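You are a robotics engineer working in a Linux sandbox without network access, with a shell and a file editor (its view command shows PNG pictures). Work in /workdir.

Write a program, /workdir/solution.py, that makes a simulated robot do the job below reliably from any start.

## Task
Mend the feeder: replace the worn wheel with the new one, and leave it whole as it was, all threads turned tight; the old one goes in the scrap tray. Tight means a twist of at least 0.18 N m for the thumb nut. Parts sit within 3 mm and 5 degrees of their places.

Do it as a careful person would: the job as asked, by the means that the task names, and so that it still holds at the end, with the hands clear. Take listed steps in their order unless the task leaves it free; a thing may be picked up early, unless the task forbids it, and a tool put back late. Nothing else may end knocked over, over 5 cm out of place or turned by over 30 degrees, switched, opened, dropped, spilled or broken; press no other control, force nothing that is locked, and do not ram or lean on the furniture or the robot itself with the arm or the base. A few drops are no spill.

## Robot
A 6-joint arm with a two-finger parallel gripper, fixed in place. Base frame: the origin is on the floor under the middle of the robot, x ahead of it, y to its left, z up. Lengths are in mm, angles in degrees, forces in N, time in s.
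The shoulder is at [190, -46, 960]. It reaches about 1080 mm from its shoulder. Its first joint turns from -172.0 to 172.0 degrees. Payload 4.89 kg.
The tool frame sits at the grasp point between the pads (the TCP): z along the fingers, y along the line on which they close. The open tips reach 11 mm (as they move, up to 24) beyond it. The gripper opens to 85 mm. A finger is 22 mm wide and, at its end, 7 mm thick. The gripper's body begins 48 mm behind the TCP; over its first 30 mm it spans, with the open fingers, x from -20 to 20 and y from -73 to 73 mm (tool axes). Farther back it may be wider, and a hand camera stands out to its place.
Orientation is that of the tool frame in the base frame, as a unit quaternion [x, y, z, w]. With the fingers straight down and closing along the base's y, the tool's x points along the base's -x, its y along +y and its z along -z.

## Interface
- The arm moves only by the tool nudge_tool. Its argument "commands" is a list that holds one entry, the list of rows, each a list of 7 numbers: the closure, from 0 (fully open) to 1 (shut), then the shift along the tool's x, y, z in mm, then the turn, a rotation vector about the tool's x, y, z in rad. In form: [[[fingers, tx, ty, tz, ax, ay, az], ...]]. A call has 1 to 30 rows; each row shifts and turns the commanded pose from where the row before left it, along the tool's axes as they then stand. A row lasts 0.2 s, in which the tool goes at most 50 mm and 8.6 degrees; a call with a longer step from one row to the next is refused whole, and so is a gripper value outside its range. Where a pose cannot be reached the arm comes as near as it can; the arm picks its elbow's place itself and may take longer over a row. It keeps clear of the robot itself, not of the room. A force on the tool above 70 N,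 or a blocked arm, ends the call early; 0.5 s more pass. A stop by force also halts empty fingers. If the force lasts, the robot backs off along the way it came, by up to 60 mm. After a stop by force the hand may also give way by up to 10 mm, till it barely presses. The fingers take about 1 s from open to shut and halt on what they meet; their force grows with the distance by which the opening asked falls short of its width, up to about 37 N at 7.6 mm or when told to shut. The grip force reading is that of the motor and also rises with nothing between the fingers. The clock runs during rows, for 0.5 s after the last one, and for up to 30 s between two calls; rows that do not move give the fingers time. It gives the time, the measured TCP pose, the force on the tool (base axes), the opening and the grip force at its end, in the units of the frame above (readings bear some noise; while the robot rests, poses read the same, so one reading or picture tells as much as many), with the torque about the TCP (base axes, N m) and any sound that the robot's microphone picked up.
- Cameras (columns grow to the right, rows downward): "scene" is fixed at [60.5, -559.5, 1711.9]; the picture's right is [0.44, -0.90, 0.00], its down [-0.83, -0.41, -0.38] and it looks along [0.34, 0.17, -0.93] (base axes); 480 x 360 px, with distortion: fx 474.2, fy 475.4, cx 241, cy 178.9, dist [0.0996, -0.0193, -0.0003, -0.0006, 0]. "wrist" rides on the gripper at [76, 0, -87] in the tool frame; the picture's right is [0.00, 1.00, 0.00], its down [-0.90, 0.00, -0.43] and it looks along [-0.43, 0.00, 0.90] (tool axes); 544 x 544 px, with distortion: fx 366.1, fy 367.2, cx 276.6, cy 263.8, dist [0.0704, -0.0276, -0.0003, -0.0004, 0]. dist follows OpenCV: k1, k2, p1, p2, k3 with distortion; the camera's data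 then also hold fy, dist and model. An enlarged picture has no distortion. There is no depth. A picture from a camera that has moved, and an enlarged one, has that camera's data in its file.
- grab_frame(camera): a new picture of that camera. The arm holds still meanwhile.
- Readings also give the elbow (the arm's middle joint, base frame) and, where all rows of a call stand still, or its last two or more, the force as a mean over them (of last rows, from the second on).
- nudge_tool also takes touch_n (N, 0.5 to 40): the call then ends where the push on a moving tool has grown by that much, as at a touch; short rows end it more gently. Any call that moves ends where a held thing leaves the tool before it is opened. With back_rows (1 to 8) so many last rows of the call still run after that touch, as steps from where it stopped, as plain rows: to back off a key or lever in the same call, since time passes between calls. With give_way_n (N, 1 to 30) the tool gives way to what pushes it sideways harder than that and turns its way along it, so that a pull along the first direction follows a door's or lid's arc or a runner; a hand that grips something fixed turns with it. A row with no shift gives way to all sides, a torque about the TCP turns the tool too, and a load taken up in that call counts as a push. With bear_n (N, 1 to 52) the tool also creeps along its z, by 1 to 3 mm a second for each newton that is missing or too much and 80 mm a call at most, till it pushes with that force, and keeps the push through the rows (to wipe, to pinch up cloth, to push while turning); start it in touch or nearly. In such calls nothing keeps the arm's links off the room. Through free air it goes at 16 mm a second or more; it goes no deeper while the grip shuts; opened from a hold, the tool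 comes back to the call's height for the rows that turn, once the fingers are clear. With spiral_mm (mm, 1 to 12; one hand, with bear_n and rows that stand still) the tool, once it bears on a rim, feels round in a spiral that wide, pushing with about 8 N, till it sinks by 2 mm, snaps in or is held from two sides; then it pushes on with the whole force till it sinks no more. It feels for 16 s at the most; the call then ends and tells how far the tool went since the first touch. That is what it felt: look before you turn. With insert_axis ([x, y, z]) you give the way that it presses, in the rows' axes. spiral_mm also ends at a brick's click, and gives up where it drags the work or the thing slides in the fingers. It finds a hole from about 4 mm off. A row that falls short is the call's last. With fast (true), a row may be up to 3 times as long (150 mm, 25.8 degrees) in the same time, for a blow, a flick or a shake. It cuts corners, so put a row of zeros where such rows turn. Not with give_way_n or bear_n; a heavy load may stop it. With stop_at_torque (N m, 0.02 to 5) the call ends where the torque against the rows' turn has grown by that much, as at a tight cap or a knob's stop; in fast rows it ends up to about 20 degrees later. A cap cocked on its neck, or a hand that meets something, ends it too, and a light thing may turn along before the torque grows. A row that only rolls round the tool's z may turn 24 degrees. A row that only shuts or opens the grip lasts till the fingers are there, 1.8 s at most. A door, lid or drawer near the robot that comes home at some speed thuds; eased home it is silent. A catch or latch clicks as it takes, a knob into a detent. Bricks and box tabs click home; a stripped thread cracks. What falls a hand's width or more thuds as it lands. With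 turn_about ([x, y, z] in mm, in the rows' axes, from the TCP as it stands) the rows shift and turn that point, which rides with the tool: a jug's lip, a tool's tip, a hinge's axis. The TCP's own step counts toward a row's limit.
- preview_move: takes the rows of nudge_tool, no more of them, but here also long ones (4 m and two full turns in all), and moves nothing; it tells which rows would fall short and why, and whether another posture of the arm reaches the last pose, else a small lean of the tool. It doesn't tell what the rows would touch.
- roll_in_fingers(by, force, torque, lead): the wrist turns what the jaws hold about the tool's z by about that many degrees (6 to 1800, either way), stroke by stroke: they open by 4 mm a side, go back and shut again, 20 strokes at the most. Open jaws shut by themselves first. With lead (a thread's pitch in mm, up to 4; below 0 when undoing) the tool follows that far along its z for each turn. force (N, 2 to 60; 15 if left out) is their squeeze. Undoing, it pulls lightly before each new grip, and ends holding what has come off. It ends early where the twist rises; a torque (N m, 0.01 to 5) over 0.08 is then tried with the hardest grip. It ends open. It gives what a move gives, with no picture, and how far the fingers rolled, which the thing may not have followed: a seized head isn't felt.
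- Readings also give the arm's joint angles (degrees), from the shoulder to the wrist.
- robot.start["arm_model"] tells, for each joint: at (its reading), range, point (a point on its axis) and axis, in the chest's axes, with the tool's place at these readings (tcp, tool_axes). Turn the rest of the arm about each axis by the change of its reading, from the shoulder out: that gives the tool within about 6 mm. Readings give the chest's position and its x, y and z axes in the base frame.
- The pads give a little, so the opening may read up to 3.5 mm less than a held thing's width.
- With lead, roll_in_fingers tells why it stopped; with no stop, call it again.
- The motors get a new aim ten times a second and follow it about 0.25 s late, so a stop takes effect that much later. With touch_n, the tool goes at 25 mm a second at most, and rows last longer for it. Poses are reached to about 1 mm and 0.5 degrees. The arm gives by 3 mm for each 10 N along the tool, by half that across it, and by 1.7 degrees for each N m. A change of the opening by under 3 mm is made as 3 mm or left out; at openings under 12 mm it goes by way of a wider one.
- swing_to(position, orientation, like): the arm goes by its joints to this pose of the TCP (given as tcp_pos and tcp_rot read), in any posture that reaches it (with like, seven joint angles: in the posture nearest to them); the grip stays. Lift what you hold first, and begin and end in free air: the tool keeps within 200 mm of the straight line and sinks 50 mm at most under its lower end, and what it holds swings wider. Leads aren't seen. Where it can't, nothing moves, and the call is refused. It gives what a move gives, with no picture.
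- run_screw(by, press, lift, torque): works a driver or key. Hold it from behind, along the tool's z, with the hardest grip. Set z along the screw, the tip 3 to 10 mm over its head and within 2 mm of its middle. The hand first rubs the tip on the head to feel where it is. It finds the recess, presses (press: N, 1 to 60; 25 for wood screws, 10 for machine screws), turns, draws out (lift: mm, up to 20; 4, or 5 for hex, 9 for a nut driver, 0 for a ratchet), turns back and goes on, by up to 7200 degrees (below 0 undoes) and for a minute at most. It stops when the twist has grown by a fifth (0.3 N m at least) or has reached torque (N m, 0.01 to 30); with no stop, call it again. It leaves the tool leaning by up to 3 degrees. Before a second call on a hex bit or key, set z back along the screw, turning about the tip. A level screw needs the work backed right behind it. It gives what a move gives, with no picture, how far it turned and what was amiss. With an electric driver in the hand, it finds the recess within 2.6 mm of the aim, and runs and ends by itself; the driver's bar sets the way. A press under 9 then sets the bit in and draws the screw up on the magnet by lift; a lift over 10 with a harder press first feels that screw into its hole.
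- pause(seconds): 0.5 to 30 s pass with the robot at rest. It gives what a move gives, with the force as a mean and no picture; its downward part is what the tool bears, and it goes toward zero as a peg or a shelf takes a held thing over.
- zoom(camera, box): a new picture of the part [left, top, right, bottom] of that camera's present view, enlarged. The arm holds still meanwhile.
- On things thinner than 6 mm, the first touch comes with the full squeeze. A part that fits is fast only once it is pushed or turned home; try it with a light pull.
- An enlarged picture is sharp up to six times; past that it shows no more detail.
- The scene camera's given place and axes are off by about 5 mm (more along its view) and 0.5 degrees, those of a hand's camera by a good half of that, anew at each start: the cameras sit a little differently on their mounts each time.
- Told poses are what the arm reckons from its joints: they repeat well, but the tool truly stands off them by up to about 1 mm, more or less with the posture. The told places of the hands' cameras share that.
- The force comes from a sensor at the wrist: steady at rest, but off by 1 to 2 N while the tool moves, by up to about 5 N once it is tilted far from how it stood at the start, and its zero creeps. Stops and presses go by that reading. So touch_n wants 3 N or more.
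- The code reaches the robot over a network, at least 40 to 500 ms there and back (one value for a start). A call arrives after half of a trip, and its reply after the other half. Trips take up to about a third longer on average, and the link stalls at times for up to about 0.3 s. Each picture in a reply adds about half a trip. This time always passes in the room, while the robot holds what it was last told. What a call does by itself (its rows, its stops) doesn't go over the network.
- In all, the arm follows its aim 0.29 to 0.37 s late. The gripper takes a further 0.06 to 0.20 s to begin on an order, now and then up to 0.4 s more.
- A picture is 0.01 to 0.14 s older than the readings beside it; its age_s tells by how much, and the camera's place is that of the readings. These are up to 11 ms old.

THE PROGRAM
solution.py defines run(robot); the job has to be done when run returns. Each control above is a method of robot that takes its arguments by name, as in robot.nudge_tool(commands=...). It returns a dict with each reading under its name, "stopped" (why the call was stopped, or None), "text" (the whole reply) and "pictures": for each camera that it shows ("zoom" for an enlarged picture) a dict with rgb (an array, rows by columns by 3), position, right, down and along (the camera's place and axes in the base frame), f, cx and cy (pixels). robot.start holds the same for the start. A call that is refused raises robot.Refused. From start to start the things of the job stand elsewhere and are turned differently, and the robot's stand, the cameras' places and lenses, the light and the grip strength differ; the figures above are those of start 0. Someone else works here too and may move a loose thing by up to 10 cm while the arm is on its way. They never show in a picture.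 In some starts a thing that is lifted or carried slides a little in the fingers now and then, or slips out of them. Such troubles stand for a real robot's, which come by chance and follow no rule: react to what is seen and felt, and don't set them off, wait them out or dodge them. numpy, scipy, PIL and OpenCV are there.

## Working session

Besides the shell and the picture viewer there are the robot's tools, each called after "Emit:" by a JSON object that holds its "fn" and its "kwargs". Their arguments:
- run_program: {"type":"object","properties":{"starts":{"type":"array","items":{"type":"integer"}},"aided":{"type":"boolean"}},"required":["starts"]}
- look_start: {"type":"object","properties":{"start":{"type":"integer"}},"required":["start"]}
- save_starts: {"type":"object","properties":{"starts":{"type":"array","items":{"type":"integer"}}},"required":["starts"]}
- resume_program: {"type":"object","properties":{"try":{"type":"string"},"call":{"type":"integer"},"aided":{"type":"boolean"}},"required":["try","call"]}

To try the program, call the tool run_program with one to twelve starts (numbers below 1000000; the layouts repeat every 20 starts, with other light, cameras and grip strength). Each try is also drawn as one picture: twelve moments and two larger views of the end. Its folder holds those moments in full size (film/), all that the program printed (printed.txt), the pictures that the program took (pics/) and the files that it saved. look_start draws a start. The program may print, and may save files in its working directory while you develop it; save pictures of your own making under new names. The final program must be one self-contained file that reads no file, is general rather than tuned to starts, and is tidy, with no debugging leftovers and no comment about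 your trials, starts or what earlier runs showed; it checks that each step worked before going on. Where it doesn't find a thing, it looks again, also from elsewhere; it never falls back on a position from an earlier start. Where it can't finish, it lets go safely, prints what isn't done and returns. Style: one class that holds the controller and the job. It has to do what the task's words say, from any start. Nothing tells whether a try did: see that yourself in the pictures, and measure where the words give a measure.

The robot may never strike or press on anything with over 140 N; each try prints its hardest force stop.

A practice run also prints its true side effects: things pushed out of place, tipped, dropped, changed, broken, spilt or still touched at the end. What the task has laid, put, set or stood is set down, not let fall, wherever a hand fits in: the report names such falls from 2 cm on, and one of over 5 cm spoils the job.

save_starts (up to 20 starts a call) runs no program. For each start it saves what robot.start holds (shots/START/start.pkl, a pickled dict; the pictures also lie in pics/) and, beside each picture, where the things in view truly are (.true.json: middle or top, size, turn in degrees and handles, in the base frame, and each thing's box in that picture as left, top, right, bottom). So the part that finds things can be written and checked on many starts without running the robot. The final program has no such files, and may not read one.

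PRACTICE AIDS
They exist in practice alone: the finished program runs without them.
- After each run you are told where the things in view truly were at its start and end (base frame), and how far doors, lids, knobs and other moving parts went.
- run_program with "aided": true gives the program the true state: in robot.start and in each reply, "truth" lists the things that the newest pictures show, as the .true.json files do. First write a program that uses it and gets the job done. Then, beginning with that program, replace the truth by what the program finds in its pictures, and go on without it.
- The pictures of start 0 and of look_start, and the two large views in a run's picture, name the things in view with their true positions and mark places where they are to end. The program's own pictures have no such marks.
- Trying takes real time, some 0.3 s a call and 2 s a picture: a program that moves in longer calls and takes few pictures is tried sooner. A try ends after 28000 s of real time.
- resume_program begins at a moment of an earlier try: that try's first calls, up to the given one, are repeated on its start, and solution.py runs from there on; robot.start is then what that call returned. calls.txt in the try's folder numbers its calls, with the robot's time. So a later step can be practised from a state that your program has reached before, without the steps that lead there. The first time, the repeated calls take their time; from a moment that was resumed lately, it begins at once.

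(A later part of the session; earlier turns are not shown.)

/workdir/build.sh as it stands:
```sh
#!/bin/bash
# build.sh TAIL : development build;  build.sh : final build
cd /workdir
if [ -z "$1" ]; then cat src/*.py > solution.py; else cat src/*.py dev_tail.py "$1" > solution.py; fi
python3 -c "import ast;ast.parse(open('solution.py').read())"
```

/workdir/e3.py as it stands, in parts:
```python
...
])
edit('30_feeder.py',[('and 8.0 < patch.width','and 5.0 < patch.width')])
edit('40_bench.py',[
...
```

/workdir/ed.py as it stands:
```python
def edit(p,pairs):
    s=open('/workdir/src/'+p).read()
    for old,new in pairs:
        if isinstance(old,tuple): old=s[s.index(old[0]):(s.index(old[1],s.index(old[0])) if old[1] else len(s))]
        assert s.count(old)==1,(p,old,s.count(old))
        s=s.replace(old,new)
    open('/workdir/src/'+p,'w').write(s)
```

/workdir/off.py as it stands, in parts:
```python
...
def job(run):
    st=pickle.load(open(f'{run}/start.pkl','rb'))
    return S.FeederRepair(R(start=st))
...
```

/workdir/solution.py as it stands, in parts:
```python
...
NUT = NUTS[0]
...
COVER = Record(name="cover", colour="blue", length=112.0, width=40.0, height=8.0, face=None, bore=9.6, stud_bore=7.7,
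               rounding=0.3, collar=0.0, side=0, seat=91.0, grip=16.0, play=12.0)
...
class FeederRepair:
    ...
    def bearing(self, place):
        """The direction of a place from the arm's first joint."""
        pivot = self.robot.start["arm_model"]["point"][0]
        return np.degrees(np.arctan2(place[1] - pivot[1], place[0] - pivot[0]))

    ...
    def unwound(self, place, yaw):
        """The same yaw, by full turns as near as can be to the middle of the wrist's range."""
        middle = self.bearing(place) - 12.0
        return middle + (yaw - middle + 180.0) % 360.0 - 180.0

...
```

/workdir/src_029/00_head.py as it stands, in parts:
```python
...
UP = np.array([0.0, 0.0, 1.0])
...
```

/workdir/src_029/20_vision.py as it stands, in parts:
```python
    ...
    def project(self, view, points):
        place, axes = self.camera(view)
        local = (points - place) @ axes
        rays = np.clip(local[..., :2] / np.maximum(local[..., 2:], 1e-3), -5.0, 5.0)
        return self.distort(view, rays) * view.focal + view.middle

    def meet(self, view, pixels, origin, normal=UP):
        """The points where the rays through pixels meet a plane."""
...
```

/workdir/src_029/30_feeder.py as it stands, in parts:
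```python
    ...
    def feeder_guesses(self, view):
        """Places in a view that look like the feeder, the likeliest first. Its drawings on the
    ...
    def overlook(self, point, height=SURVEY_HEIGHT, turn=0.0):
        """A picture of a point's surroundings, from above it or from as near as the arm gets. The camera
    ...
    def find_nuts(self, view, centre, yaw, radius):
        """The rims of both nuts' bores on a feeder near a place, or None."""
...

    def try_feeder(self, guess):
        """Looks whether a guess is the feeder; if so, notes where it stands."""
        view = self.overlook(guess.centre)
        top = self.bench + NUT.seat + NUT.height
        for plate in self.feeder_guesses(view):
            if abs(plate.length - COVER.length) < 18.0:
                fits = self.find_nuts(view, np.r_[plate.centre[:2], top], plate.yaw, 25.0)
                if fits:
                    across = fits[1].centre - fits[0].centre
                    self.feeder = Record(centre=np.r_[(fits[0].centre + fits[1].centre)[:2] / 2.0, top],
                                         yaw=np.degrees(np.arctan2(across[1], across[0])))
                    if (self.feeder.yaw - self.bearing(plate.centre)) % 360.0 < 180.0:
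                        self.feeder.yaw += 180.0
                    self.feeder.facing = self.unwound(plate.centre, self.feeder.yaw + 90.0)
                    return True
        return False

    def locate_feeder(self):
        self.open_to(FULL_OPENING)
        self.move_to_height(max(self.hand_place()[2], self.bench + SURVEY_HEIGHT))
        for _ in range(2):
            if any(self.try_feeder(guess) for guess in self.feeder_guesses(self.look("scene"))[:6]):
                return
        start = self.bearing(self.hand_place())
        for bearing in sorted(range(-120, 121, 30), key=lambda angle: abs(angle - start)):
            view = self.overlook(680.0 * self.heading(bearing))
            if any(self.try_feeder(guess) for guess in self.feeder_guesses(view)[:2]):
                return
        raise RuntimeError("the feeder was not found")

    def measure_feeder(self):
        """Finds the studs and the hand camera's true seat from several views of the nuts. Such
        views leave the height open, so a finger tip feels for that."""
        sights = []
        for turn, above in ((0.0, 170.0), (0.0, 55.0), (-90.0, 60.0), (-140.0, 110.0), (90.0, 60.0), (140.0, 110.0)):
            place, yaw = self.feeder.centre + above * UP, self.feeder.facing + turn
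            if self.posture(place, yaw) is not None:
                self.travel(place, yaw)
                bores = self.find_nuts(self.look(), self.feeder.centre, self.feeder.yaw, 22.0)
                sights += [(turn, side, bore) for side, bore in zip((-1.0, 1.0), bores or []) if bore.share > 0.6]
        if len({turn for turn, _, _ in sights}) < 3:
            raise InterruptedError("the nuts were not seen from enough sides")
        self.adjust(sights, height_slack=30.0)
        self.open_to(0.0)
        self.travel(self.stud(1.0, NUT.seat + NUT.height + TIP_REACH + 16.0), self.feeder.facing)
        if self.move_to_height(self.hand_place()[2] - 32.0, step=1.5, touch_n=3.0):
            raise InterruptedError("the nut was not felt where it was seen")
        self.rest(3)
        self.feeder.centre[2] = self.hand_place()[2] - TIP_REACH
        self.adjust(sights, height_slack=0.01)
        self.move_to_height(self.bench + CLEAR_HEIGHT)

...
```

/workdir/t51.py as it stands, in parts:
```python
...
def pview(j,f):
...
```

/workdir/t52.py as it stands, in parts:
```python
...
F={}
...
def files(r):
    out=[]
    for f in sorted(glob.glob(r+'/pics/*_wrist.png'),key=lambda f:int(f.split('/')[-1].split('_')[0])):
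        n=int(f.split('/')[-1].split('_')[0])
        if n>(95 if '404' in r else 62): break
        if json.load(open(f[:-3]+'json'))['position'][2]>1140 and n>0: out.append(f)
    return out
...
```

```bash
cd /workdir && cp solution.py solution_030.py && python3 - <<'EOF'
from ed import edit
edit('30_feeder.py',[
(('    def try_feeder(self, guess):','    def locate_feeder(self):'),'''    def feeder_in(self, view):
        """The feeder's middle and yaw, if a view shows a plate of the cover's shape with both nuts on it."""
        top = self.bench + NUT.seat + NUT.height
        for plate in self.feeder_guesses(view):
            if abs(plate.length - COVER.length) < 18.0 and plate.width > plate.length / 3.0:
                bores = self.find_nuts(view, np.r_[plate.centre[:2], top], plate.yaw, 25.0)
                if bores and min(bore.share for bore in bores) > 0.6:
                    across = bores[1].centre - bores[0].centre
                    yaw = np.degrees(np.arctan2(across[1], across[0]))
                    return Record(centre=np.r_[(bores[0].centre + bores[1].centre)[:2] / 2.0, top],
                                  yaw=yaw + 180.0 * ((yaw - self.bearing(plate.centre)) % 360.0 < 180.0))
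        return None

    def try_feeder(self, guess):
        """Looks whether the feeder stands near a guess; if so, notes where. It counts only when seen from
        straight above, where a drawing on the sloping leaflet is too narrow to pass for it."""
        for _ in range(3):
            found = self.feeder_in(self.overlook(guess.centre))
            if found is None:
                return False
            if np.linalg.norm((found.centre - guess.centre)[:2]) < 40.0:
                found.facing = self.unwound(found.centre, found.yaw + 90.0)
                self.feeder = found
                return True
            guess = found
        return False

'''),
('''                sights += [(turn, side, bore) for side, bore in zip((-1.0, 1.0), bores or []) if bore.share > 0.6]
''','''                sights += [(turn, side, bore) for side, bore in zip((-1.0, 1.0), bores or []) if bore.share > 0.6]
                if not sights:
                    break
'''),
])
EOF
cat > t53.py <<'EOF'
from t52 import *
def one(r):
    j=job('shots/404'); k=int(r.split('start')[1])%20; rows=[]
    for i,f in enumerate(files(r)):
        v=pview(j,f); found=j.feeder_in(v)
        rows.append((f,np.linalg.norm((v.tcp-F[k])[:2]),found and np.linalg.norm((found.centre-F[k])[:2]),found and found.yaw%360))
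    return rows
runs=[r for r in sorted(glob.glob('runs/0*')) if int(r[5:8])>=23]
with Pool(2) as p: rows=sum(p.map(one,runs),[])
print(len(rows),'found',sum(r[2] is not None for r in rows),'wrong',[r for r in rows if r[2] and r[2]>15])
print('above',sum(r[1]<40 for r in rows),'missed',[r for r in rows if r[1]<40 and r[2] is None])
print(sorted({round(r[3]/10)*10 for r in rows if r[2]}))
EOF
python3 t53.py
```

```text
416 found 345 wrong [('runs/023_start108/pics/044_wrist.png', np.float64(108.12825616982653), np.float64(17.403731121720572), np.float64(273.25929785150055)), ('runs/023_start108/pics/048_wrist.png', np.float64(175.67808716243135), np.float64(34.61004362370078), np.float64(270.3151312320358)), ('runs/023_start108/pics/059_wrist.png', np.float64(107.64510791068219), np.float64(15.70910249726562), np.float64(272.95456224866285)), ('runs/023_start110/pics/045_wrist.png', np.float64(109.20308611279034), np.float64(25.051364506248145), np.float64(273.3993105899213)), ('runs/023_start110/pics/049_wrist.png', np.float64(175.23560600091125), np.float64(29.542542434804258), np.float64(272.0776336201667)), ('runs/023_start110/pics/059_wrist.png', np.float64(108.09301393726263), np.float64(23.01867562824651), np.float64(269.9771533312997)), ('runs/023_start111/pics/047_wrist.png', np.float64(108.90211535512995), np.float64(26.169105469109383), np.float64(272.0797444087089)), ('runs/023_start111/pics/051_wrist.png', np.float64(175.69412289502898), np.float64(35.74334992597741), np.float64(267.2580637371099)), ('runs/023_start111/pics/061_wrist.png', np.float64(108.3854854061555), np.float64(25.674205163465075), np.float64(272.85693737380524)), ('runs/023_start112/pics/050_wrist.png', np.float64(174.96757718300864), np.float64(43.6733626823589), np.float64(1.7584988788157148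)), ('runs/023_start112/pics/061_wrist.png', np.float64(108.81132761574507), np.float64(33.23997002493573), np.float64(2.964123783113706)), ('runs/023_start113/pics/041_wrist.png', np.float64(1.0885736814027702), np.float64(15.771093454132734), np.float64(270.2321803771736)), ('runs/023_start113/pics/045_wrist.png', np.float64(109.73072328604201), np.float64(46.05040724108937), np.float64(278.0824223867401)), ('runs/023_start113/pics/048_wrist.png', np.float64(175.15157025052304), np.float64(28.970083366530254), np.float64(270.67268477272813)), ('runs/023_start113/pics/059_wrist.png', np.float64(109.49344138920345), np.float64(38.41528450376177), np.float64(274.275507883302)), ('runs/023_start114/pics/011_wrist.png', np.float64(16.187870521032284), np.float64(15.080581911241516), np.float64(271.15419196459266)), ('runs/023_start114/pics/049_wrist.png', np.float64(107.87283490081404), np.float64(27.84462322777406), np.float64(273.53854187217)), ('runs/023_start114/pics/053_wrist.png', np.float64(175.3318170008939), np.float64(16.436686888491263), np.float64(270.2979451594432)), ('runs/023_start115/pics/015_wrist.png', np.float64(4.418254049649366), np.float64(20.994214670182078), np.float64(270.52986780698416)), ('runs/023_start115/pics/050_wrist.png', np.float64(0.19957493007857868), np.float64(17.100708526175612), np.float64(270.0319240368965)), ('runs/023_start115/pics/053_wrist.png', np.float64(108.8754164951537), np.float64(47.25986551376268), np.float64(275.3859514557008)), ('runs/023_start115/pics/061_wrist.png', np.float64(71.19810772212729), np.float64(15.567655543114146), np.float64(269.90965968813384)), ('runs/023_start116/pics/044_wrist.png', np.float64(108.4237558492149), np.float64(35.76869547571603), np.float64(271.3742134687942)), ('runs/023_start116/pics/048_wrist.png',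 np.float64(175.69751636069057), np.float64(43.586302618947876), np.float64(269.0332549541505)), ('runs/023_start116/pics/058_wrist.png', np.float64(108.42317942134707), np.float64(34.492643956848624), np.float64(271.2818906355287)), ('runs/023_start117/pics/045_wrist.png', np.float64(108.79483795031996), np.float64(28.67032652228198), np.float64(273.8576720201031)), ('runs/023_start117/pics/049_wrist.png', np.float64(173.77848479644052), np.float64(35.432429257146765), np.float64(267.84062332285816)), ('runs/023_start117/pics/059_wrist.png', np.float64(109.80483517683805), np.float64(28.057007227889095), np.float64(273.16277202603624)), ('runs/023_start118/pics/049_wrist.png', np.float64(108.48276554818398), np.float64(19.313192823408762), np.float64(358.56258109675747)), ('runs/023_start118/pics/053_wrist.png', np.float64(174.0368683027738), np.float64(22.032997376234775), np.float64(1.7653973885723815)), ('runs/023_start119/pics/045_wrist.png', np.float64(108.21370671342066), np.float64(22.193526290724243), np.float64(7.05545310826443)), ('runs/023_start119/pics/048_wrist.png', np.float64(175.71230567269788), np.float64(33.337010992566135), np.float64(0.939506341301751)), ('runs/023_start119/pics/059_wrist.png', np.float64(107.69031112295163), np.float64(19.999182842622773), np.float64(3.5909002245041393)), ('runs/024_start1/pics/044_wrist.png', np.float64(109.97246961342283), np.float64(15.178591140871278), np.float64(0.5623096972524593)), ('runs/024_start1/pics/048_wrist.png', np.float64(175.27145993559068), np.float64(23.140293015640996), np.float64(357.2315467363207)), ('runs/024_start13/pics/045_wrist.png', np.float64(108.40776048461173), np.float64(21.591432809763006), np.float64(276.0051478330919)), ('runs/024_start13/pics/048_wrist.png', np.float64(174.85345951855885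), np.float64(26.947683838526014), np.float64(269.4137067322003)), ('runs/024_start13/pics/060_wrist.png', np.float64(107.70326536771444), np.float64(20.764464353270125), np.float64(270.823201317091)), ('runs/024_start4/pics/049_wrist.png', np.float64(109.88949464129739), np.float64(34.86512132301379), np.float64(4.880138445965372)), ('runs/024_start4/pics/052_wrist.png', np.float64(175.41976359755878), np.float64(55.29802581851289), np.float64(359.8168563745356)), ('runs/024_start6/pics/049_wrist.png', np.float64(109.59828648438916), np.float64(22.014948186861616), np.float64(357.0585512195918)), ('runs/024_start6/pics/052_wrist.png', np.float64(175.55674693557472), np.float64(44.46194964935219), np.float64(356.98409113646863)), ('runs/024_start8/pics/049_wrist.png', np.float64(174.70645983985062), np.float64(37.437749721470745), np.float64(251.64969204311637)), ('runs/025_start1/pics/047_wrist.png', np.float64(175.2348049980475), np.float64(18.96072868739871), np.float64(0.11037481348552092)), ('runs/025_start13/pics/045_wrist.png', np.float64(107.93203470330371), np.float64(21.279305967162934), np.float64(272.76150903017447)), ('runs/025_start13/pics/048_wrist.png', np.float64(175.33583117524716), np.float64(28.382359221656625), np.float64(269.3757078289285)), ('runs/025_start13/pics/059_wrist.png', np.float64(108.65243458526365), np.float64(16.51158545801794), np.float64(268.5261822198671)), ('runs/025_start17/pics/045_wrist.png', np.float64(109.75021437781082), np.float64(42.26949248899716), np.float64(273.3668536882565)), ('runs/025_start17/pics/048_wrist.png', np.float64(175.64296756728675), np.float64(40.69344500946275), np.float64(266.7341704398439)), ('runs/025_start17/pics/059_wrist.png', np.float64(108.84290709672744), np.float64(36.95194571690908), np.float64(271.4411860149952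)), ('runs/025_start3/pics/044_wrist.png', np.float64(107.69515801917534), np.float64(22.8576908772766), np.float64(1.0512446408747564)), ('runs/025_start3/pics/048_wrist.png', np.float64(175.67435304364815), np.float64(38.48519269524179), np.float64(359.8406126488773)), ('runs/025_start3/pics/058_wrist.png', np.float64(108.22518931585648), np.float64(25.600795516393145), np.float64(3.037397922122153)), ('runs/025_start4/pics/048_wrist.png', np.float64(109.74405889418703), np.float64(31.360210395977454), np.float64(3.8222359598482285)), ('runs/025_start4/pics/051_wrist.png', np.float64(176.2355018400764), np.float64(49.29521908335476), np.float64(1.7318897625397085)), ('runs/025_start4/pics/062_wrist.png', np.float64(109.08017977241158), np.float64(29.467765919262273), np.float64(3.59209610234754)), ('runs/028_start300/pics/043_wrist.png', np.float64(108.37992627294318), np.float64(35.724396505948654), np.float64(273.1539867172612)), ('runs/028_start300/pics/057_wrist.png', np.float64(107.80465490159884), np.float64(34.01295529327978), np.float64(272.00002454009376)), ('runs/028_start301/pics/044_wrist.png', np.float64(109.08827920539406), np.float64(30.48375823718877), np.float64(2.4218618363430267)), ('runs/028_start301/pics/048_wrist.png', np.float64(176.08184407122184), np.float64(26.815464693753146), np.float64(347.7173053967804)), ('runs/028_start301/pics/058_wrist.png', np.float64(108.5717511454586), np.float64(27.691769278171545), np.float64(3.156781697851983)), ('runs/028_start302/pics/045_wrist.png', np.float64(108.8278565372505), np.float64(29.33419930800154), np.float64(271.65751178080654)), ('runs/028_start302/pics/048_wrist.png', np.float64(175.53494758110205), np.float64(37.367258234234804), np.float64(270.13671687486936)), ('runs/028_start302/pics/059_wrist.png',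 np.float64(108.73712498457508), np.float64(27.02089616690825), np.float64(270.1070136514518)), ('runs/028_start303/pics/051_wrist.png', np.float64(175.81110952263597), np.float64(26.543411519520582), np.float64(0.8023525460097005)), ('runs/028_start304/pics/053_wrist.png', np.float64(175.66964671965852), np.float64(15.67562899235344), np.float64(2.9122541183075157)), ('runs/028_start305/pics/044_wrist.png', np.float64(109.76153986321854), np.float64(21.091626852723767), np.float64(273.7307761262835)), ('runs/028_start305/pics/048_wrist.png', np.float64(174.2144047320485), np.float64(23.227672107218226), np.float64(270.85528055067897)), ('runs/028_start305/pics/058_wrist.png', np.float64(109.37508253004579), np.float64(23.441055899578622), np.float64(274.4700283560012)), ('runs/028_start307/pics/007_wrist.png', np.float64(4.032137589454045), np.float64(19.817882961840255), np.float64(271.1052963315748)), ('runs/028_start307/pics/040_wrist.png', np.float64(1.0758794045488866), np.float64(18.22966882032424), np.float64(271.6304463652258)), ('runs/028_start307/pics/043_wrist.png', np.float64(108.16561278925093), np.float64(39.32862292269324), np.float64(273.7430717858879)), ('runs/028_start307/pics/047_wrist.png', np.float64(174.2167850578616), np.float64(66.26025463627391), np.float64(273.32788150705954)), ('runs/028_start307/pics/050_wrist.png', np.float64(62.37911599242341), np.float64(18.170817339041594), np.float64(270.2691850013192)), ('runs/028_start307/pics/054_wrist.png', np.float64(107.57610067993375), np.float64(19.204778911522546), np.float64(272.3625067665944)), ('runs/028_start307/pics/057_wrist.png', np.float64(107.95959554949656), np.float64(39.53962316732033), np.float64(268.92287245418106)), ('runs/028_start308/pics/048_wrist.png', np.float64(109.52252202024536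), np.float64(20.221710573872045), np.float64(271.9219969018503)), ('runs/028_start308/pics/052_wrist.png', np.float64(174.70264608702425), np.float64(30.07399932810083), np.float64(273.27383827824485)), ('runs/028_start309/pics/047_wrist.png', np.float64(109.3350898149942), np.float64(23.192202215473593), np.float64(273.36626916883296)), ('runs/028_start309/pics/050_wrist.png', np.float64(174.16028802029845), np.float64(30.03122760661891), np.float64(271.6604777457894)), ('runs/028_start309/pics/061_wrist.png', np.float64(108.42400074639338), np.float64(21.247978305353342), np.float64(274.64466730958634)), ('runs/028_start310/pics/047_wrist.png', np.float64(108.94048714258287), np.float64(38.24268670709997), np.float64(276.71118177216334)), ('runs/028_start310/pics/050_wrist.png', np.float64(175.20748210363482), np.float64(47.22737759397248), np.float64(265.3036317155039)), ('runs/028_start310/pics/061_wrist.png', np.float64(108.5422497712923), np.float64(38.05203509856918), np.float64(274.5080043996553)), ('runs/028_start311/pics/045_wrist.png', np.float64(108.63812043736421), np.float64(32.92494219007124), np.float64(275.0572270882209)), ('runs/028_start311/pics/049_wrist.png', np.float64(174.7578448695014), np.float64(40.929099522264245), np.float64(266.8948758980438)), ('runs/028_start311/pics/059_wrist.png', np.float64(107.6912929626561), np.float64(32.60559628416451), np.float64(272.95785891171033)), ('runs/029_start308/pics/048_wrist.png', np.float64(109.90244263953524), np.float64(18.176784906440957), np.float64(271.13731153878865)), ('runs/029_start308/pics/051_wrist.png', np.float64(175.2495757019142), np.float64(25.34932004140495), np.float64(271.894572282431)), ('runs/029_start311/pics/045_wrist.png', np.float64(108.2522097044683), np.float64(34.168374293124494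), np.float64(272.86149153875704)), ('runs/029_start311/pics/048_wrist.png', np.float64(174.85900359160564), np.float64(47.39087228577236), np.float64(271.1380513825961)), ('runs/029_start311/pics/060_wrist.png', np.float64(108.1430861982636), np.float64(32.55542933510232), np.float64(274.0144783022144)), ('runs/029_start312/pics/050_wrist.png', np.float64(174.49039361093415), np.float64(19.2547968661038), np.float64(1.5434004014719847)), ('runs/029_start313/pics/050_wrist.png', np.float64(175.2186228025927), np.float64(19.32130453691532), np.float64(271.4476508014642)), ('runs/029_start314/pics/048_wrist.png', np.float64(175.3421935461293), np.float64(15.741883947878785), np.float64(270.9797400227843)), ('runs/029_start314/pics/059_wrist.png', np.float64(107.93448278192746), np.float64(16.96372545266864), np.float64(270.66825170337773)), ('runs/029_start315/pics/045_wrist.png', np.float64(108.87762955339372), np.float64(19.626272675338175), np.float64(271.97347072805655)), ('runs/029_start315/pics/048_wrist.png', np.float64(174.04028290950615), np.float64(16.972856924458103), np.float64(270.0489518291338)), ('runs/029_start315/pics/059_wrist.png', np.float64(108.46251058617408), np.float64(19.678189071088614), np.float64(275.0222026826017)), ('runs/029_start317/pics/047_wrist.png', np.float64(175.4194273076156), np.float64(17.62899911436657), np.float64(268.97655254601483)), ('runs/029_start318/pics/049_wrist.png', np.float64(174.3468532383814), np.float64(16.696689956216606), np.float64(2.389696197459557)), ('runs/029_start318/pics/060_wrist.png', np.float64(109.1084695989748), np.float64(15.58797669752572), np.float64(1.7765521146268384)), ('runs/029_start319/pics/044_wrist.png', np.float64(108.17695479816186), np.float64(23.299618523545796), np.float64(1.1092247348944682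)), ('runs/029_start319/pics/048_wrist.png', np.float64(174.4548976286894), np.float64(32.89408879025193), np.float64(358.2940576406568)), ('runs/029_start319/pics/058_wrist.png', np.float64(107.97116709976146), np.float64(19.95931366869485), np.float64(1.5586115982685556)), ('runs/029_start328/pics/049_wrist.png', np.float64(174.67036823771323), np.float64(22.343367347010993), np.float64(267.90996212600965)), ('runs/029_start331/pics/007_wrist.png', np.float64(9.498556105594583), np.float64(15.014165527562414), np.float64(269.9207432228079)), ('runs/029_start331/pics/043_wrist.png', np.float64(2.2995518780656314), np.float64(17.24136292555877), np.float64(269.8220304861534)), ('runs/029_start331/pics/047_wrist.png', np.float64(108.13426762830014), np.float64(41.369107022493765), np.float64(273.5688599259498)), ('runs/029_start331/pics/061_wrist.png', np.float64(108.4386231547579), np.float64(38.228769111615875), np.float64(270.3963179431771)), ('runs/030_start400/pics/007_wrist.png', np.float64(5.624863133921427), np.float64(16.577166379579833), np.float64(271.3080855919228)), ('runs/030_start400/pics/043_wrist.png', np.float64(108.13679222140043), np.float64(43.42292406192356), np.float64(273.68302713154617)), ('runs/030_start400/pics/047_wrist.png', np.float64(175.29162800340293), np.float64(57.81480865142735), np.float64(267.4385136989706)), ('runs/030_start400/pics/057_wrist.png', np.float64(108.47773408467354), np.float64(42.93060081198921), np.float64(279.62660112349465)), ('runs/030_start401/pics/045_wrist.png', np.float64(109.61671233015588), np.float64(22.380996564869804), np.float64(0.7420721955531917)), ('runs/030_start401/pics/049_wrist.png', np.float64(174.40418725585047), np.float64(42.785099062335526), np.float64(2.8440289934818566)), ('runs/030_start401/pics/060_wrist.png',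 np.float64(109.2420368059655), np.float64(26.12714186392775), np.float64(8.009874667934412)), ('runs/030_start404/pics/071_wrist.png', np.float64(109.66640087887257), np.float64(15.27094593018957), np.float64(1.942366494969093)), ('runs/030_start405/pics/045_wrist.png', np.float64(109.08467407346117), np.float64(16.166663886755458), np.float64(272.8191000145807)), ('runs/030_start405/pics/049_wrist.png', np.float64(175.15901789177337), np.float64(21.442894684735954), np.float64(268.7329634454841)), ('runs/030_start406/pics/049_wrist.png', np.float64(109.11899061215641), np.float64(19.303561048367598), np.float64(4.442692616218409)), ('runs/030_start406/pics/052_wrist.png', np.float64(172.9237242471847), np.float64(21.63882218927244), np.float64(2.2561213415724524)), ('runs/030_start407/pics/045_wrist.png', np.float64(108.70956994774528), np.float64(24.169409718496034), np.float64(274.48206858434366)), ('runs/030_start407/pics/048_wrist.png', np.float64(174.85516853813536), np.float64(35.014718021643226), np.float64(269.96650849469034)), ('runs/030_start407/pics/059_wrist.png', np.float64(109.2239687850981), np.float64(22.756903960414267), np.float64(272.5988335714821)), ('runs/030_start408/pics/044_wrist.png', np.float64(109.40666211252498), np.float64(26.330446264806024), np.float64(273.6339817390169)), ('runs/030_start408/pics/048_wrist.png', np.float64(174.95155897940907), np.float64(23.999182450290764), np.float64(255.77417203201094)), ('runs/030_start408/pics/058_wrist.png', np.float64(109.47666602937718), np.float64(24.277522584988215), np.float64(268.49452393945126)), ('runs/030_start409/pics/047_wrist.png', np.float64(175.58398238983762), np.float64(18.52449423343884), np.float64(266.737191522985))]
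above 116 missed []
[0, 10, 250, 260, 270, 280, 350, 360]
```

```bash
cd /workdir && python3 - <<'EOF'
from ed import edit
edit('30_feeder.py',[
(('    def feeder_in(self, view):','    def try_feeder(self, guess):'),'''    def feeder_in(self, view):
        """The feeder's middle and yaw, if a view shows a plate of the cover's shape with both nuts on it."""
        top = self.bench + NUT.seat + NUT.height
        for plate in self.feeder_guesses(view):
            if abs(plate.length - COVER.length) < 18.0 and plate.width > plate.length / 3.0:
                bores = self.find_nuts(view, np.r_[plate.centre[:2], top], plate.yaw, 25.0)
                if bores and min(bore.share for bore in bores) > 0.6:
                    first, second = (self.meet(view, self.project(view, bore.centre), top * UP) for bore in bores)
                    yaw = np.degrees(np.arctan2(second[1] - first[1], second[0] - first[0]))
                    return Record(centre=(first + second) / 2.0,
                                  yaw=yaw + 180.0 * ((yaw - self.bearing(first)) % 360.0 < 180.0))
        return None

''')])
s=open('t53.py').read()
s=s[:s.index("print(len(rows)")]+'''print(len(rows),'found',sum(r[2] is not None for r in rows),'errors',np.percentile([r[2] for r in rows if r[2]],[50,95,99,100]))
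print('above',sum(r[1]<40 for r in rows),'missed',sum(r[1]<40 and r[2] is None for r in rows))
print('yaw error',np.percentile([abs((r[3]+45)%90-45) for r in rows if r[2]],[50,95,100]), sorted({round(r[3]/90)%4 for r in rows if r[2]}))
'''
open('t53.py','w').write(s)
EOF
python3 t53.py
```

```text
416 found 345 errors [2.19 5.95 7.38 8.46]
above 116 missed 0
yaw error [0.16 0.44 0.67] [0, 3]
```

```bash
cd /workdir && awk 'length>120' src/*.py; ./build.sh && wc -l solution.py && tail -3 solution.py
```

```text
1678 solution.py

def run(robot):
    FeederRepair(robot).mend()
```

Emit:
{"fn": "run_program", "kwargs": {"starts": [410,411,412,413,414,415,416,417,418,419], "aided": false}}

```text
start 410: the program ran to its end; ended at 1086 s after 558 calls; force stops 0; side effects: none; picture: runs/032_start410/film.png
truly, at the start (base frame, mm): new wheel middle [515.0, -849.0, 748.0], turned -38.0 degrees; feeder cover middle [505.0, -580.0, 835.0], turned -90.0 degrees; thumb nut middle [505.0, -538.0, 846.0], turned -90.0 degrees; thumb nut middle [505.0, -622.0, 846.0], turned -90.0 degrees; scrap tray top [381.0, -599.0, 744.0], turned 19.0 degrees; yellow plug middle [383.0, -123.0, 747.0], turned 180.0 degrees; blue plug middle [445.0, -55.0, 746.0], turned 180.0 degrees
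truly, at the end (base frame, mm): feeder cover middle [506.0, -581.0, 835.0], turned -90.0 degrees; thumb nut middle [505.0, -538.0, 846.0], turned -138.0 degrees; thumb nut middle [505.0, -622.0, 846.0], turned -107.0 degrees; worn wheel middle [380.0, -599.0, 752.0], turned -77.0 degrees; scrap tray top [381.0, -599.0, 744.0], turned 19.0 degrees; scrap tray middle [381.0, -599.0, 752.0], turned 19.0 degrees; feeder leaflet middle [764.0, -573.0, 873.0], turned -79.0 degrees
Trying again: the new wheel needed a better grip.
The left thumb nut is drawn up with 0.34 N m.
The right thumb nut is drawn up with 0.32 N m.
The feeder is mended.

start 411: the program ran to its end; ended at 867 s after 542 calls; force stops 0; side effects: none; picture: runs/032_start411/film.png
truly, at the start (base frame, mm): new wheel middle [586.0, -579.0, 748.0], turned 169.0 degrees; feeder cover middle [505.0, -580.0, 835.0], turned -90.0 degrees; thumb nut middle [505.0, -538.0, 846.0], turned -90.0 degrees; thumb nut middle [505.0, -622.0, 846.0], turned -90.0 degrees; worn wheel middle [505.0, -580.0, 809.0], turned -90.0 degrees; scrap tray top [453.0, -434.0, 744.0], turned -171.0 degrees; scrap tray middle [453.0, -434.0, 752.0], turned -171.0 degrees; feeder leaflet middle [739.0, -573.0, 873.0], turned -94.0 degrees
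truly, at the end (base frame, mm): new wheel middle [505.0, -580.0, 809.0], turned 165.0 degrees; feeder cover middle [505.0, -580.0, 835.0], turned -90.0 degrees; thumb nut middle [505.0, -538.0, 846.0], turned -109.0 degrees; thumb nut middle [505.0, -622.0, 846.0], turned -116.0 degrees; worn wheel middle [453.0, -435.0, 752.0], turned -108.0 degrees; scrap tray top [453.0, -434.0, 744.0], turned -171.0 degrees; scrap tray middle [453.0, -434.0, 752.0], turned -171.0 degrees; feeder leaflet middle [739.0, -573.0, 873.0], turned -94.0 degrees
The left thumb nut is drawn up with 0.26 N m.
The right thumb nut is drawn up with 0.28 N m.
The feeder is mended.

start 412: the program ran to its end; ended at 931 s after 557 calls; force stops 0; side effects: none; picture: runs/032_start412/film.png
truly, at the start (base frame, mm): new wheel middle [849.0, 425.0, 748.0], turned 139.0 degrees; feeder cover middle [730.0, 355.0, 835.0], turned 0.0 degrees; thumb nut middle [688.0, 355.0, 846.0], turned 0.0 degrees; thumb nut middle [772.0, 355.0, 846.0], turned 0.0 degrees; worn wheel middle [730.0, 355.0, 809.0], turned 0.0 degrees; scrap tray top [520.0, 307.0, 744.0], turned -10.0 degrees; wiring chart middle [0.0, 684.0, 873.0], turned 0.0 degrees; blue plug middle [205.0, 295.0, 746.0], turned -90.0 degrees; insulating tape middle [370.0, 745.0, 749.0], turned 180.0 degrees; yellow plug middle [273.0, 233.0, 747.0], turned -90.0 degrees
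truly, at the end (base frame, mm): new wheel middle [730.0, 355.0, 809.0], turned 153.0 degrees; feeder cover middle [730.0, 355.0, 835.0], turned 0.0 degrees; thumb nut middle [688.0, 355.0, 846.0], turned -57.0 degrees; thumb nut middle [772.0, 355.0, 846.0], turned 91.0 degrees; worn wheel middle [520.0, 308.0, 752.0], turned 19.0 degrees; scrap tray top [520.0, 307.0, 744.0], turned -10.0 degrees; scrap tray middle [520.0, 307.0, 752.0], turned -10.0 degrees; feeder leaflet middle [801.0, 605.0, 873.0], turned -1.0 degrees
Trying again: the worn wheel slipped out of the fingers.
Trying again: the fingers did not close on the left thumb nut.
The left thumb nut is drawn up with 0.27 N m.
The right thumb nut is drawn up with 0.38 N m.
The feeder is mended.

start 413: the program ran to its end; ended at 935 s after 515 calls; force stops 0; side effects: none; picture: runs/032_start413/film.png
truly, at the start (base frame, mm): new wheel middle [371.0, -488.0, 748.0], turned -65.0 degrees; spacer bush middle [455.0, -580.0, 824.0], turned -90.0 degrees; feeder cover middle [455.0, -580.0, 835.0], turned -90.0 degrees; thumb nut middle [455.0, -538.0, 846.0], turned -90.0 degrees; thumb nut middle [455.0, -622.0, 846.0], turned -90.0 degrees; worn wheel middle [455.0, -580.0, 809.0], turned -90.0 degrees; scrap tray top [463.0, -389.0, 744.0], turned -82.0 degrees
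truly, at the end (base frame, mm): feeder cover middle [455.0, -580.0, 835.0], turned -90.0 degrees; thumb nut middle [455.0, -538.0, 846.0], turned -103.0 degrees; thumb nut middle [455.0, -622.0, 846.0], turned -97.0 degrees; worn wheel middle [462.0, -389.0, 752.0], turned -104.0 degrees; scrap tray top [463.0, -389.0, 744.0], turned -82.0 degrees; scrap tray middle [463.0, -389.0, 752.0], turned -82.0 degrees; feeder leaflet middle [697.0, -598.0, 873.0], turned -82.0 degrees
The left thumb nut is drawn up with 0.31 N m.
The right thumb nut is drawn up with 0.31 N m.
The feeder is mended.

start 414: the program ran to its end; ended at 1033 s after 538 calls; force stops 0; side effects: none; picture: runs/032_start414/film.png
truly, at the start (base frame, mm): new wheel middle [358.0, -642.0, 748.0], turned 51.0 degrees; feeder cover middle [455.0, -630.0, 835.0], turned -90.0 degrees; thumb nut middle [455.0, -588.0, 846.0], turned -90.0 degrees; thumb nut middle [455.0, -672.0, 846.0], turned -90.0 degrees; worn wheel middle [455.0, -630.0, 809.0], turned -90.0 degrees; scrap tray top [432.0, -401.0, 744.0], turned -112.0 degrees; scrap tray middle [432.0, -401.0, 752.0], turned -112.0 degrees; yellow plug middle [333.0, -173.0, 747.0], turned 180.0 degrees; blue plug middle [395.0, -105.0, 746.0], turned 180.0 degrees
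truly, at the end (base frame, mm): new wheel middle [455.0, -630.0, 809.0], turned 47.0 degrees; feeder cover middle [455.0, -631.0, 835.0], turned -90.0 degrees; thumb nut middle [455.0, -588.0, 846.0], turned -77.0 degrees; thumb nut middle [455.0, -672.0, 846.0], turned -156.0 degrees; worn wheel middle [433.0, -401.0, 752.0], turned -107.0 degrees; scrap tray top [432.0, -401.0, 744.0], turned -112.0 degrees; feeder leaflet middle [656.0, -629.0, 873.0], turned -84.0 degrees; scrap tray middle [432.0, -401.0, 752.0], turned -112.0 degrees
The left thumb nut is drawn up with 0.26 N m.
The right thumb nut is drawn up with 0.26 N m.
The feeder is mended.

start 415: the program ran to its end; ended at 1009 s after 538 calls; force stops 0; side effects: none; picture: runs/032_start415/film.png
truly, at the start (base frame, mm): new wheel middle [312.0, -587.0, 748.0], turned -49.0 degrees; feeder cover middle [455.0, -580.0, 835.0], turned -90.0 degrees; thumb nut middle [455.0, -538.0, 846.0], turned -90.0 degrees; thumb nut middle [455.0, -622.0, 846.0], turned -90.0 degrees; worn wheel middle [455.0, -580.0, 809.0], turned -90.0 degrees; scrap tray top [526.0, -366.0, 744.0], turned -87.0 degrees
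truly, at the end (base frame, mm): feeder cover middle [455.0, -580.0, 835.0], turned -90.0 degrees; thumb nut middle [455.0, -538.0, 846.0], turned -110.0 degrees; thumb nut middle [455.0, -622.0, 846.0], turned -15.0 degrees; worn wheel middle [527.0, -365.0, 752.0], turned -98.0 degrees; scrap tray top [526.0, -366.0, 744.0], turned -87.0 degrees; scrap tray middle [526.0, -366.0, 752.0], turned -87.0 degrees
The left thumb nut is drawn up with 0.26 N m.
The right thumb nut is drawn up with 0.28 N m.
The feeder is mended.

start 416: the program ran to its end; ended at 1003 s after 539 calls; force stops 0; side effects: none; picture: runs/032_start416/film.png
truly, at the start (base frame, mm): new wheel middle [624.0, -697.0, 748.0], turned 102.0 degrees; feeder cover middle [505.0, -580.0, 835.0], turned -90.0 degrees; thumb nut middle [505.0, -538.0, 846.0], turned -90.0 degrees; thumb nut middle [505.0, -622.0, 846.0], turned -90.0 degrees; worn wheel middle [505.0, -580.0, 809.0], turned -90.0 degrees; scrap tray top [376.0, -667.0, 744.0], turned -137.0 degrees; scrap tray middle [376.0, -667.0, 752.0], turned -137.0 degrees; yellow plug middle [383.0, -123.0, 747.0], turned -180.0 degrees
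truly, at the end (base frame, mm): feeder cover middle [505.0, -580.0, 835.0], turned -90.0 degrees; thumb nut middle [505.0, -538.0, 846.0], turned -142.0 degrees; thumb nut middle [505.0, -622.0, 846.0], turned -89.0 degrees; worn wheel middle [377.0, -668.0, 752.0], turned -80.0 degrees; scrap tray top [376.0, -667.0, 744.0], turned -137.0 degrees; scrap tray middle [376.0, -667.0, 752.0], turned -137.0 degrees; feeder leaflet middle [803.0, -627.0, 873.0], turned -79.0 degrees
Trying again: the cover slipped out of the fingers.
The left thumb nut is drawn up with 0.29 N m.
The right thumb nut is drawn up with 0.35 N m.
The feeder is mended.

start 417: the program ran to its end; ended at 990 s after 553 calls; force stops 0; side effects: none; picture: runs/032_start417/film.png
truly, at the start (base frame, mm): new wheel middle [459.0, -825.0, 748.0], turned 40.0 degrees; feeder cover middle [505.0, -630.0, 835.0], turned -90.0 degrees; thumb nut middle [505.0, -588.0, 846.0], turned -90.0 degrees; thumb nut middle [505.0, -672.0, 846.0], turned -90.0 degrees; worn wheel middle [505.0, -630.0, 809.0], turned -90.0 degrees; scrap tray top [468.0, -494.0, 744.0], turned -171.0 degrees; blue plug middle [445.0, -104.0, 746.0], turned -180.0 degrees; yellow plug middle [383.0, -173.0, 747.0], turned -180.0 degrees
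truly, at the end (base frame, mm): new wheel middle [506.0, -630.0, 809.0], turned 91.0 degrees; feeder cover middle [506.0, -629.0, 835.0], turned -90.0 degrees; thumb nut middle [505.0, -588.0, 846.0], turned -110.0 degrees; thumb nut middle [505.0, -672.0, 846.0], turned -173.0 degrees; worn wheel middle [468.0, -495.0, 752.0], turned -111.0 degrees; scrap tray top [468.0, -494.0, 744.0], turned -171.0 degrees; scrap tray middle [468.0, -494.0, 752.0], turned -171.0 degrees; feeder leaflet middle [729.0, -567.0, 873.0], turned -78.0 degrees
Trying again: the new wheel needed a better grip.
The left thumb nut is drawn up with 0.27 N m.
The right thumb nut is drawn up with 0.40 N m.
The feeder is mended.

start 418: the program ran to its end; ended at 961 s after 532 calls; force stops 0; side effects: none; picture: runs/032_start418/film.png
truly, at the start (base frame, mm): new wheel middle [537.0, 475.0, 748.0], turned 137.0 degrees; feeder cover middle [580.0, 355.0, 835.0], turned 0.0 degrees; thumb nut middle [538.0, 355.0, 846.0], turned 0.0 degrees; thumb nut middle [622.0, 355.0, 846.0], turned 0.0 degrees; scrap tray top [343.0, 307.0, 744.0], turned -28.0 degrees; scrap tray middle [343.0, 307.0, 752.0], turned -28.0 degrees; blue plug middle [55.0, 295.0, 746.0], turned -90.0 degrees; yellow plug middle [123.0, 233.0, 747.0], turned -90.0 degrees; insulating tape middle [220.0, 745.0, 749.0], turned 180.0 degrees
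truly, at the end (base frame, mm): feeder cover middle [580.0, 355.0, 835.0], turned 0.0 degrees; thumb nut middle [538.0, 355.0, 846.0], turned -15.0 degrees; thumb nut middle [622.0, 355.0, 846.0], turned -89.0 degrees; worn wheel middle [343.0, 307.0, 752.0], turned -13.0 degrees; scrap tray top [344.0, 307.0, 744.0], turned -28.0 degrees; scrap tray middle [344.0, 307.0, 752.0], turned -28.0 degrees
Trying again: the fingers did not close on the new wheel.
The left thumb nut is drawn up with 0.27 N m.
The right thumb nut is drawn up with 0.29 N m.
The feeder is mended.

start 419: the program ran to its end; ended at 1009 s after 528 calls; force stops 0; side effects: none; picture: runs/032_start419/film.png
truly, at the start (base frame, mm): new wheel middle [796.0, 182.0, 748.0], turned -42.0 degrees; feeder cover middle [580.0, 355.0, 835.0], turned 0.0 degrees; thumb nut middle [538.0, 355.0, 846.0], turned 0.0 degrees; thumb nut middle [622.0, 355.0, 846.0], turned 0.0 degrees; scrap tray top [433.0, 455.0, 744.0], turned -100.0 degrees; scrap tray middle [433.0, 455.0, 752.0], turned -100.0 degrees; feeder leaflet middle [566.0, 680.0, 873.0], turned -8.0 degrees
truly, at the end (base frame, mm): feeder cover middle [580.0, 355.0, 835.0], turned 0.0 degrees; thumb nut middle [538.0, 355.0, 846.0], turned -16.0 degrees; thumb nut middle [622.0, 355.0, 846.0], turned -67.0 degrees; worn wheel middle [434.0, 455.0, 752.0], turned -9.0 degrees; scrap tray top [433.0, 455.0, 744.0], turned -100.0 degrees; scrap tray middle [433.0, 455.0, 752.0], turned -100.0 degrees
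The left thumb nut is drawn up with 0.29 N m.
The right thumb nut is drawn up with 0.26 N m.
The feeder is mended.
```

```bash
cd /workdir && cmp solution.py runs/032_start419/solution.py && echo same && python3 chk.py 032 && cp solution.py solution_032.py && rm -rf src_032 && cp -r src src_032
```

```text
same
```

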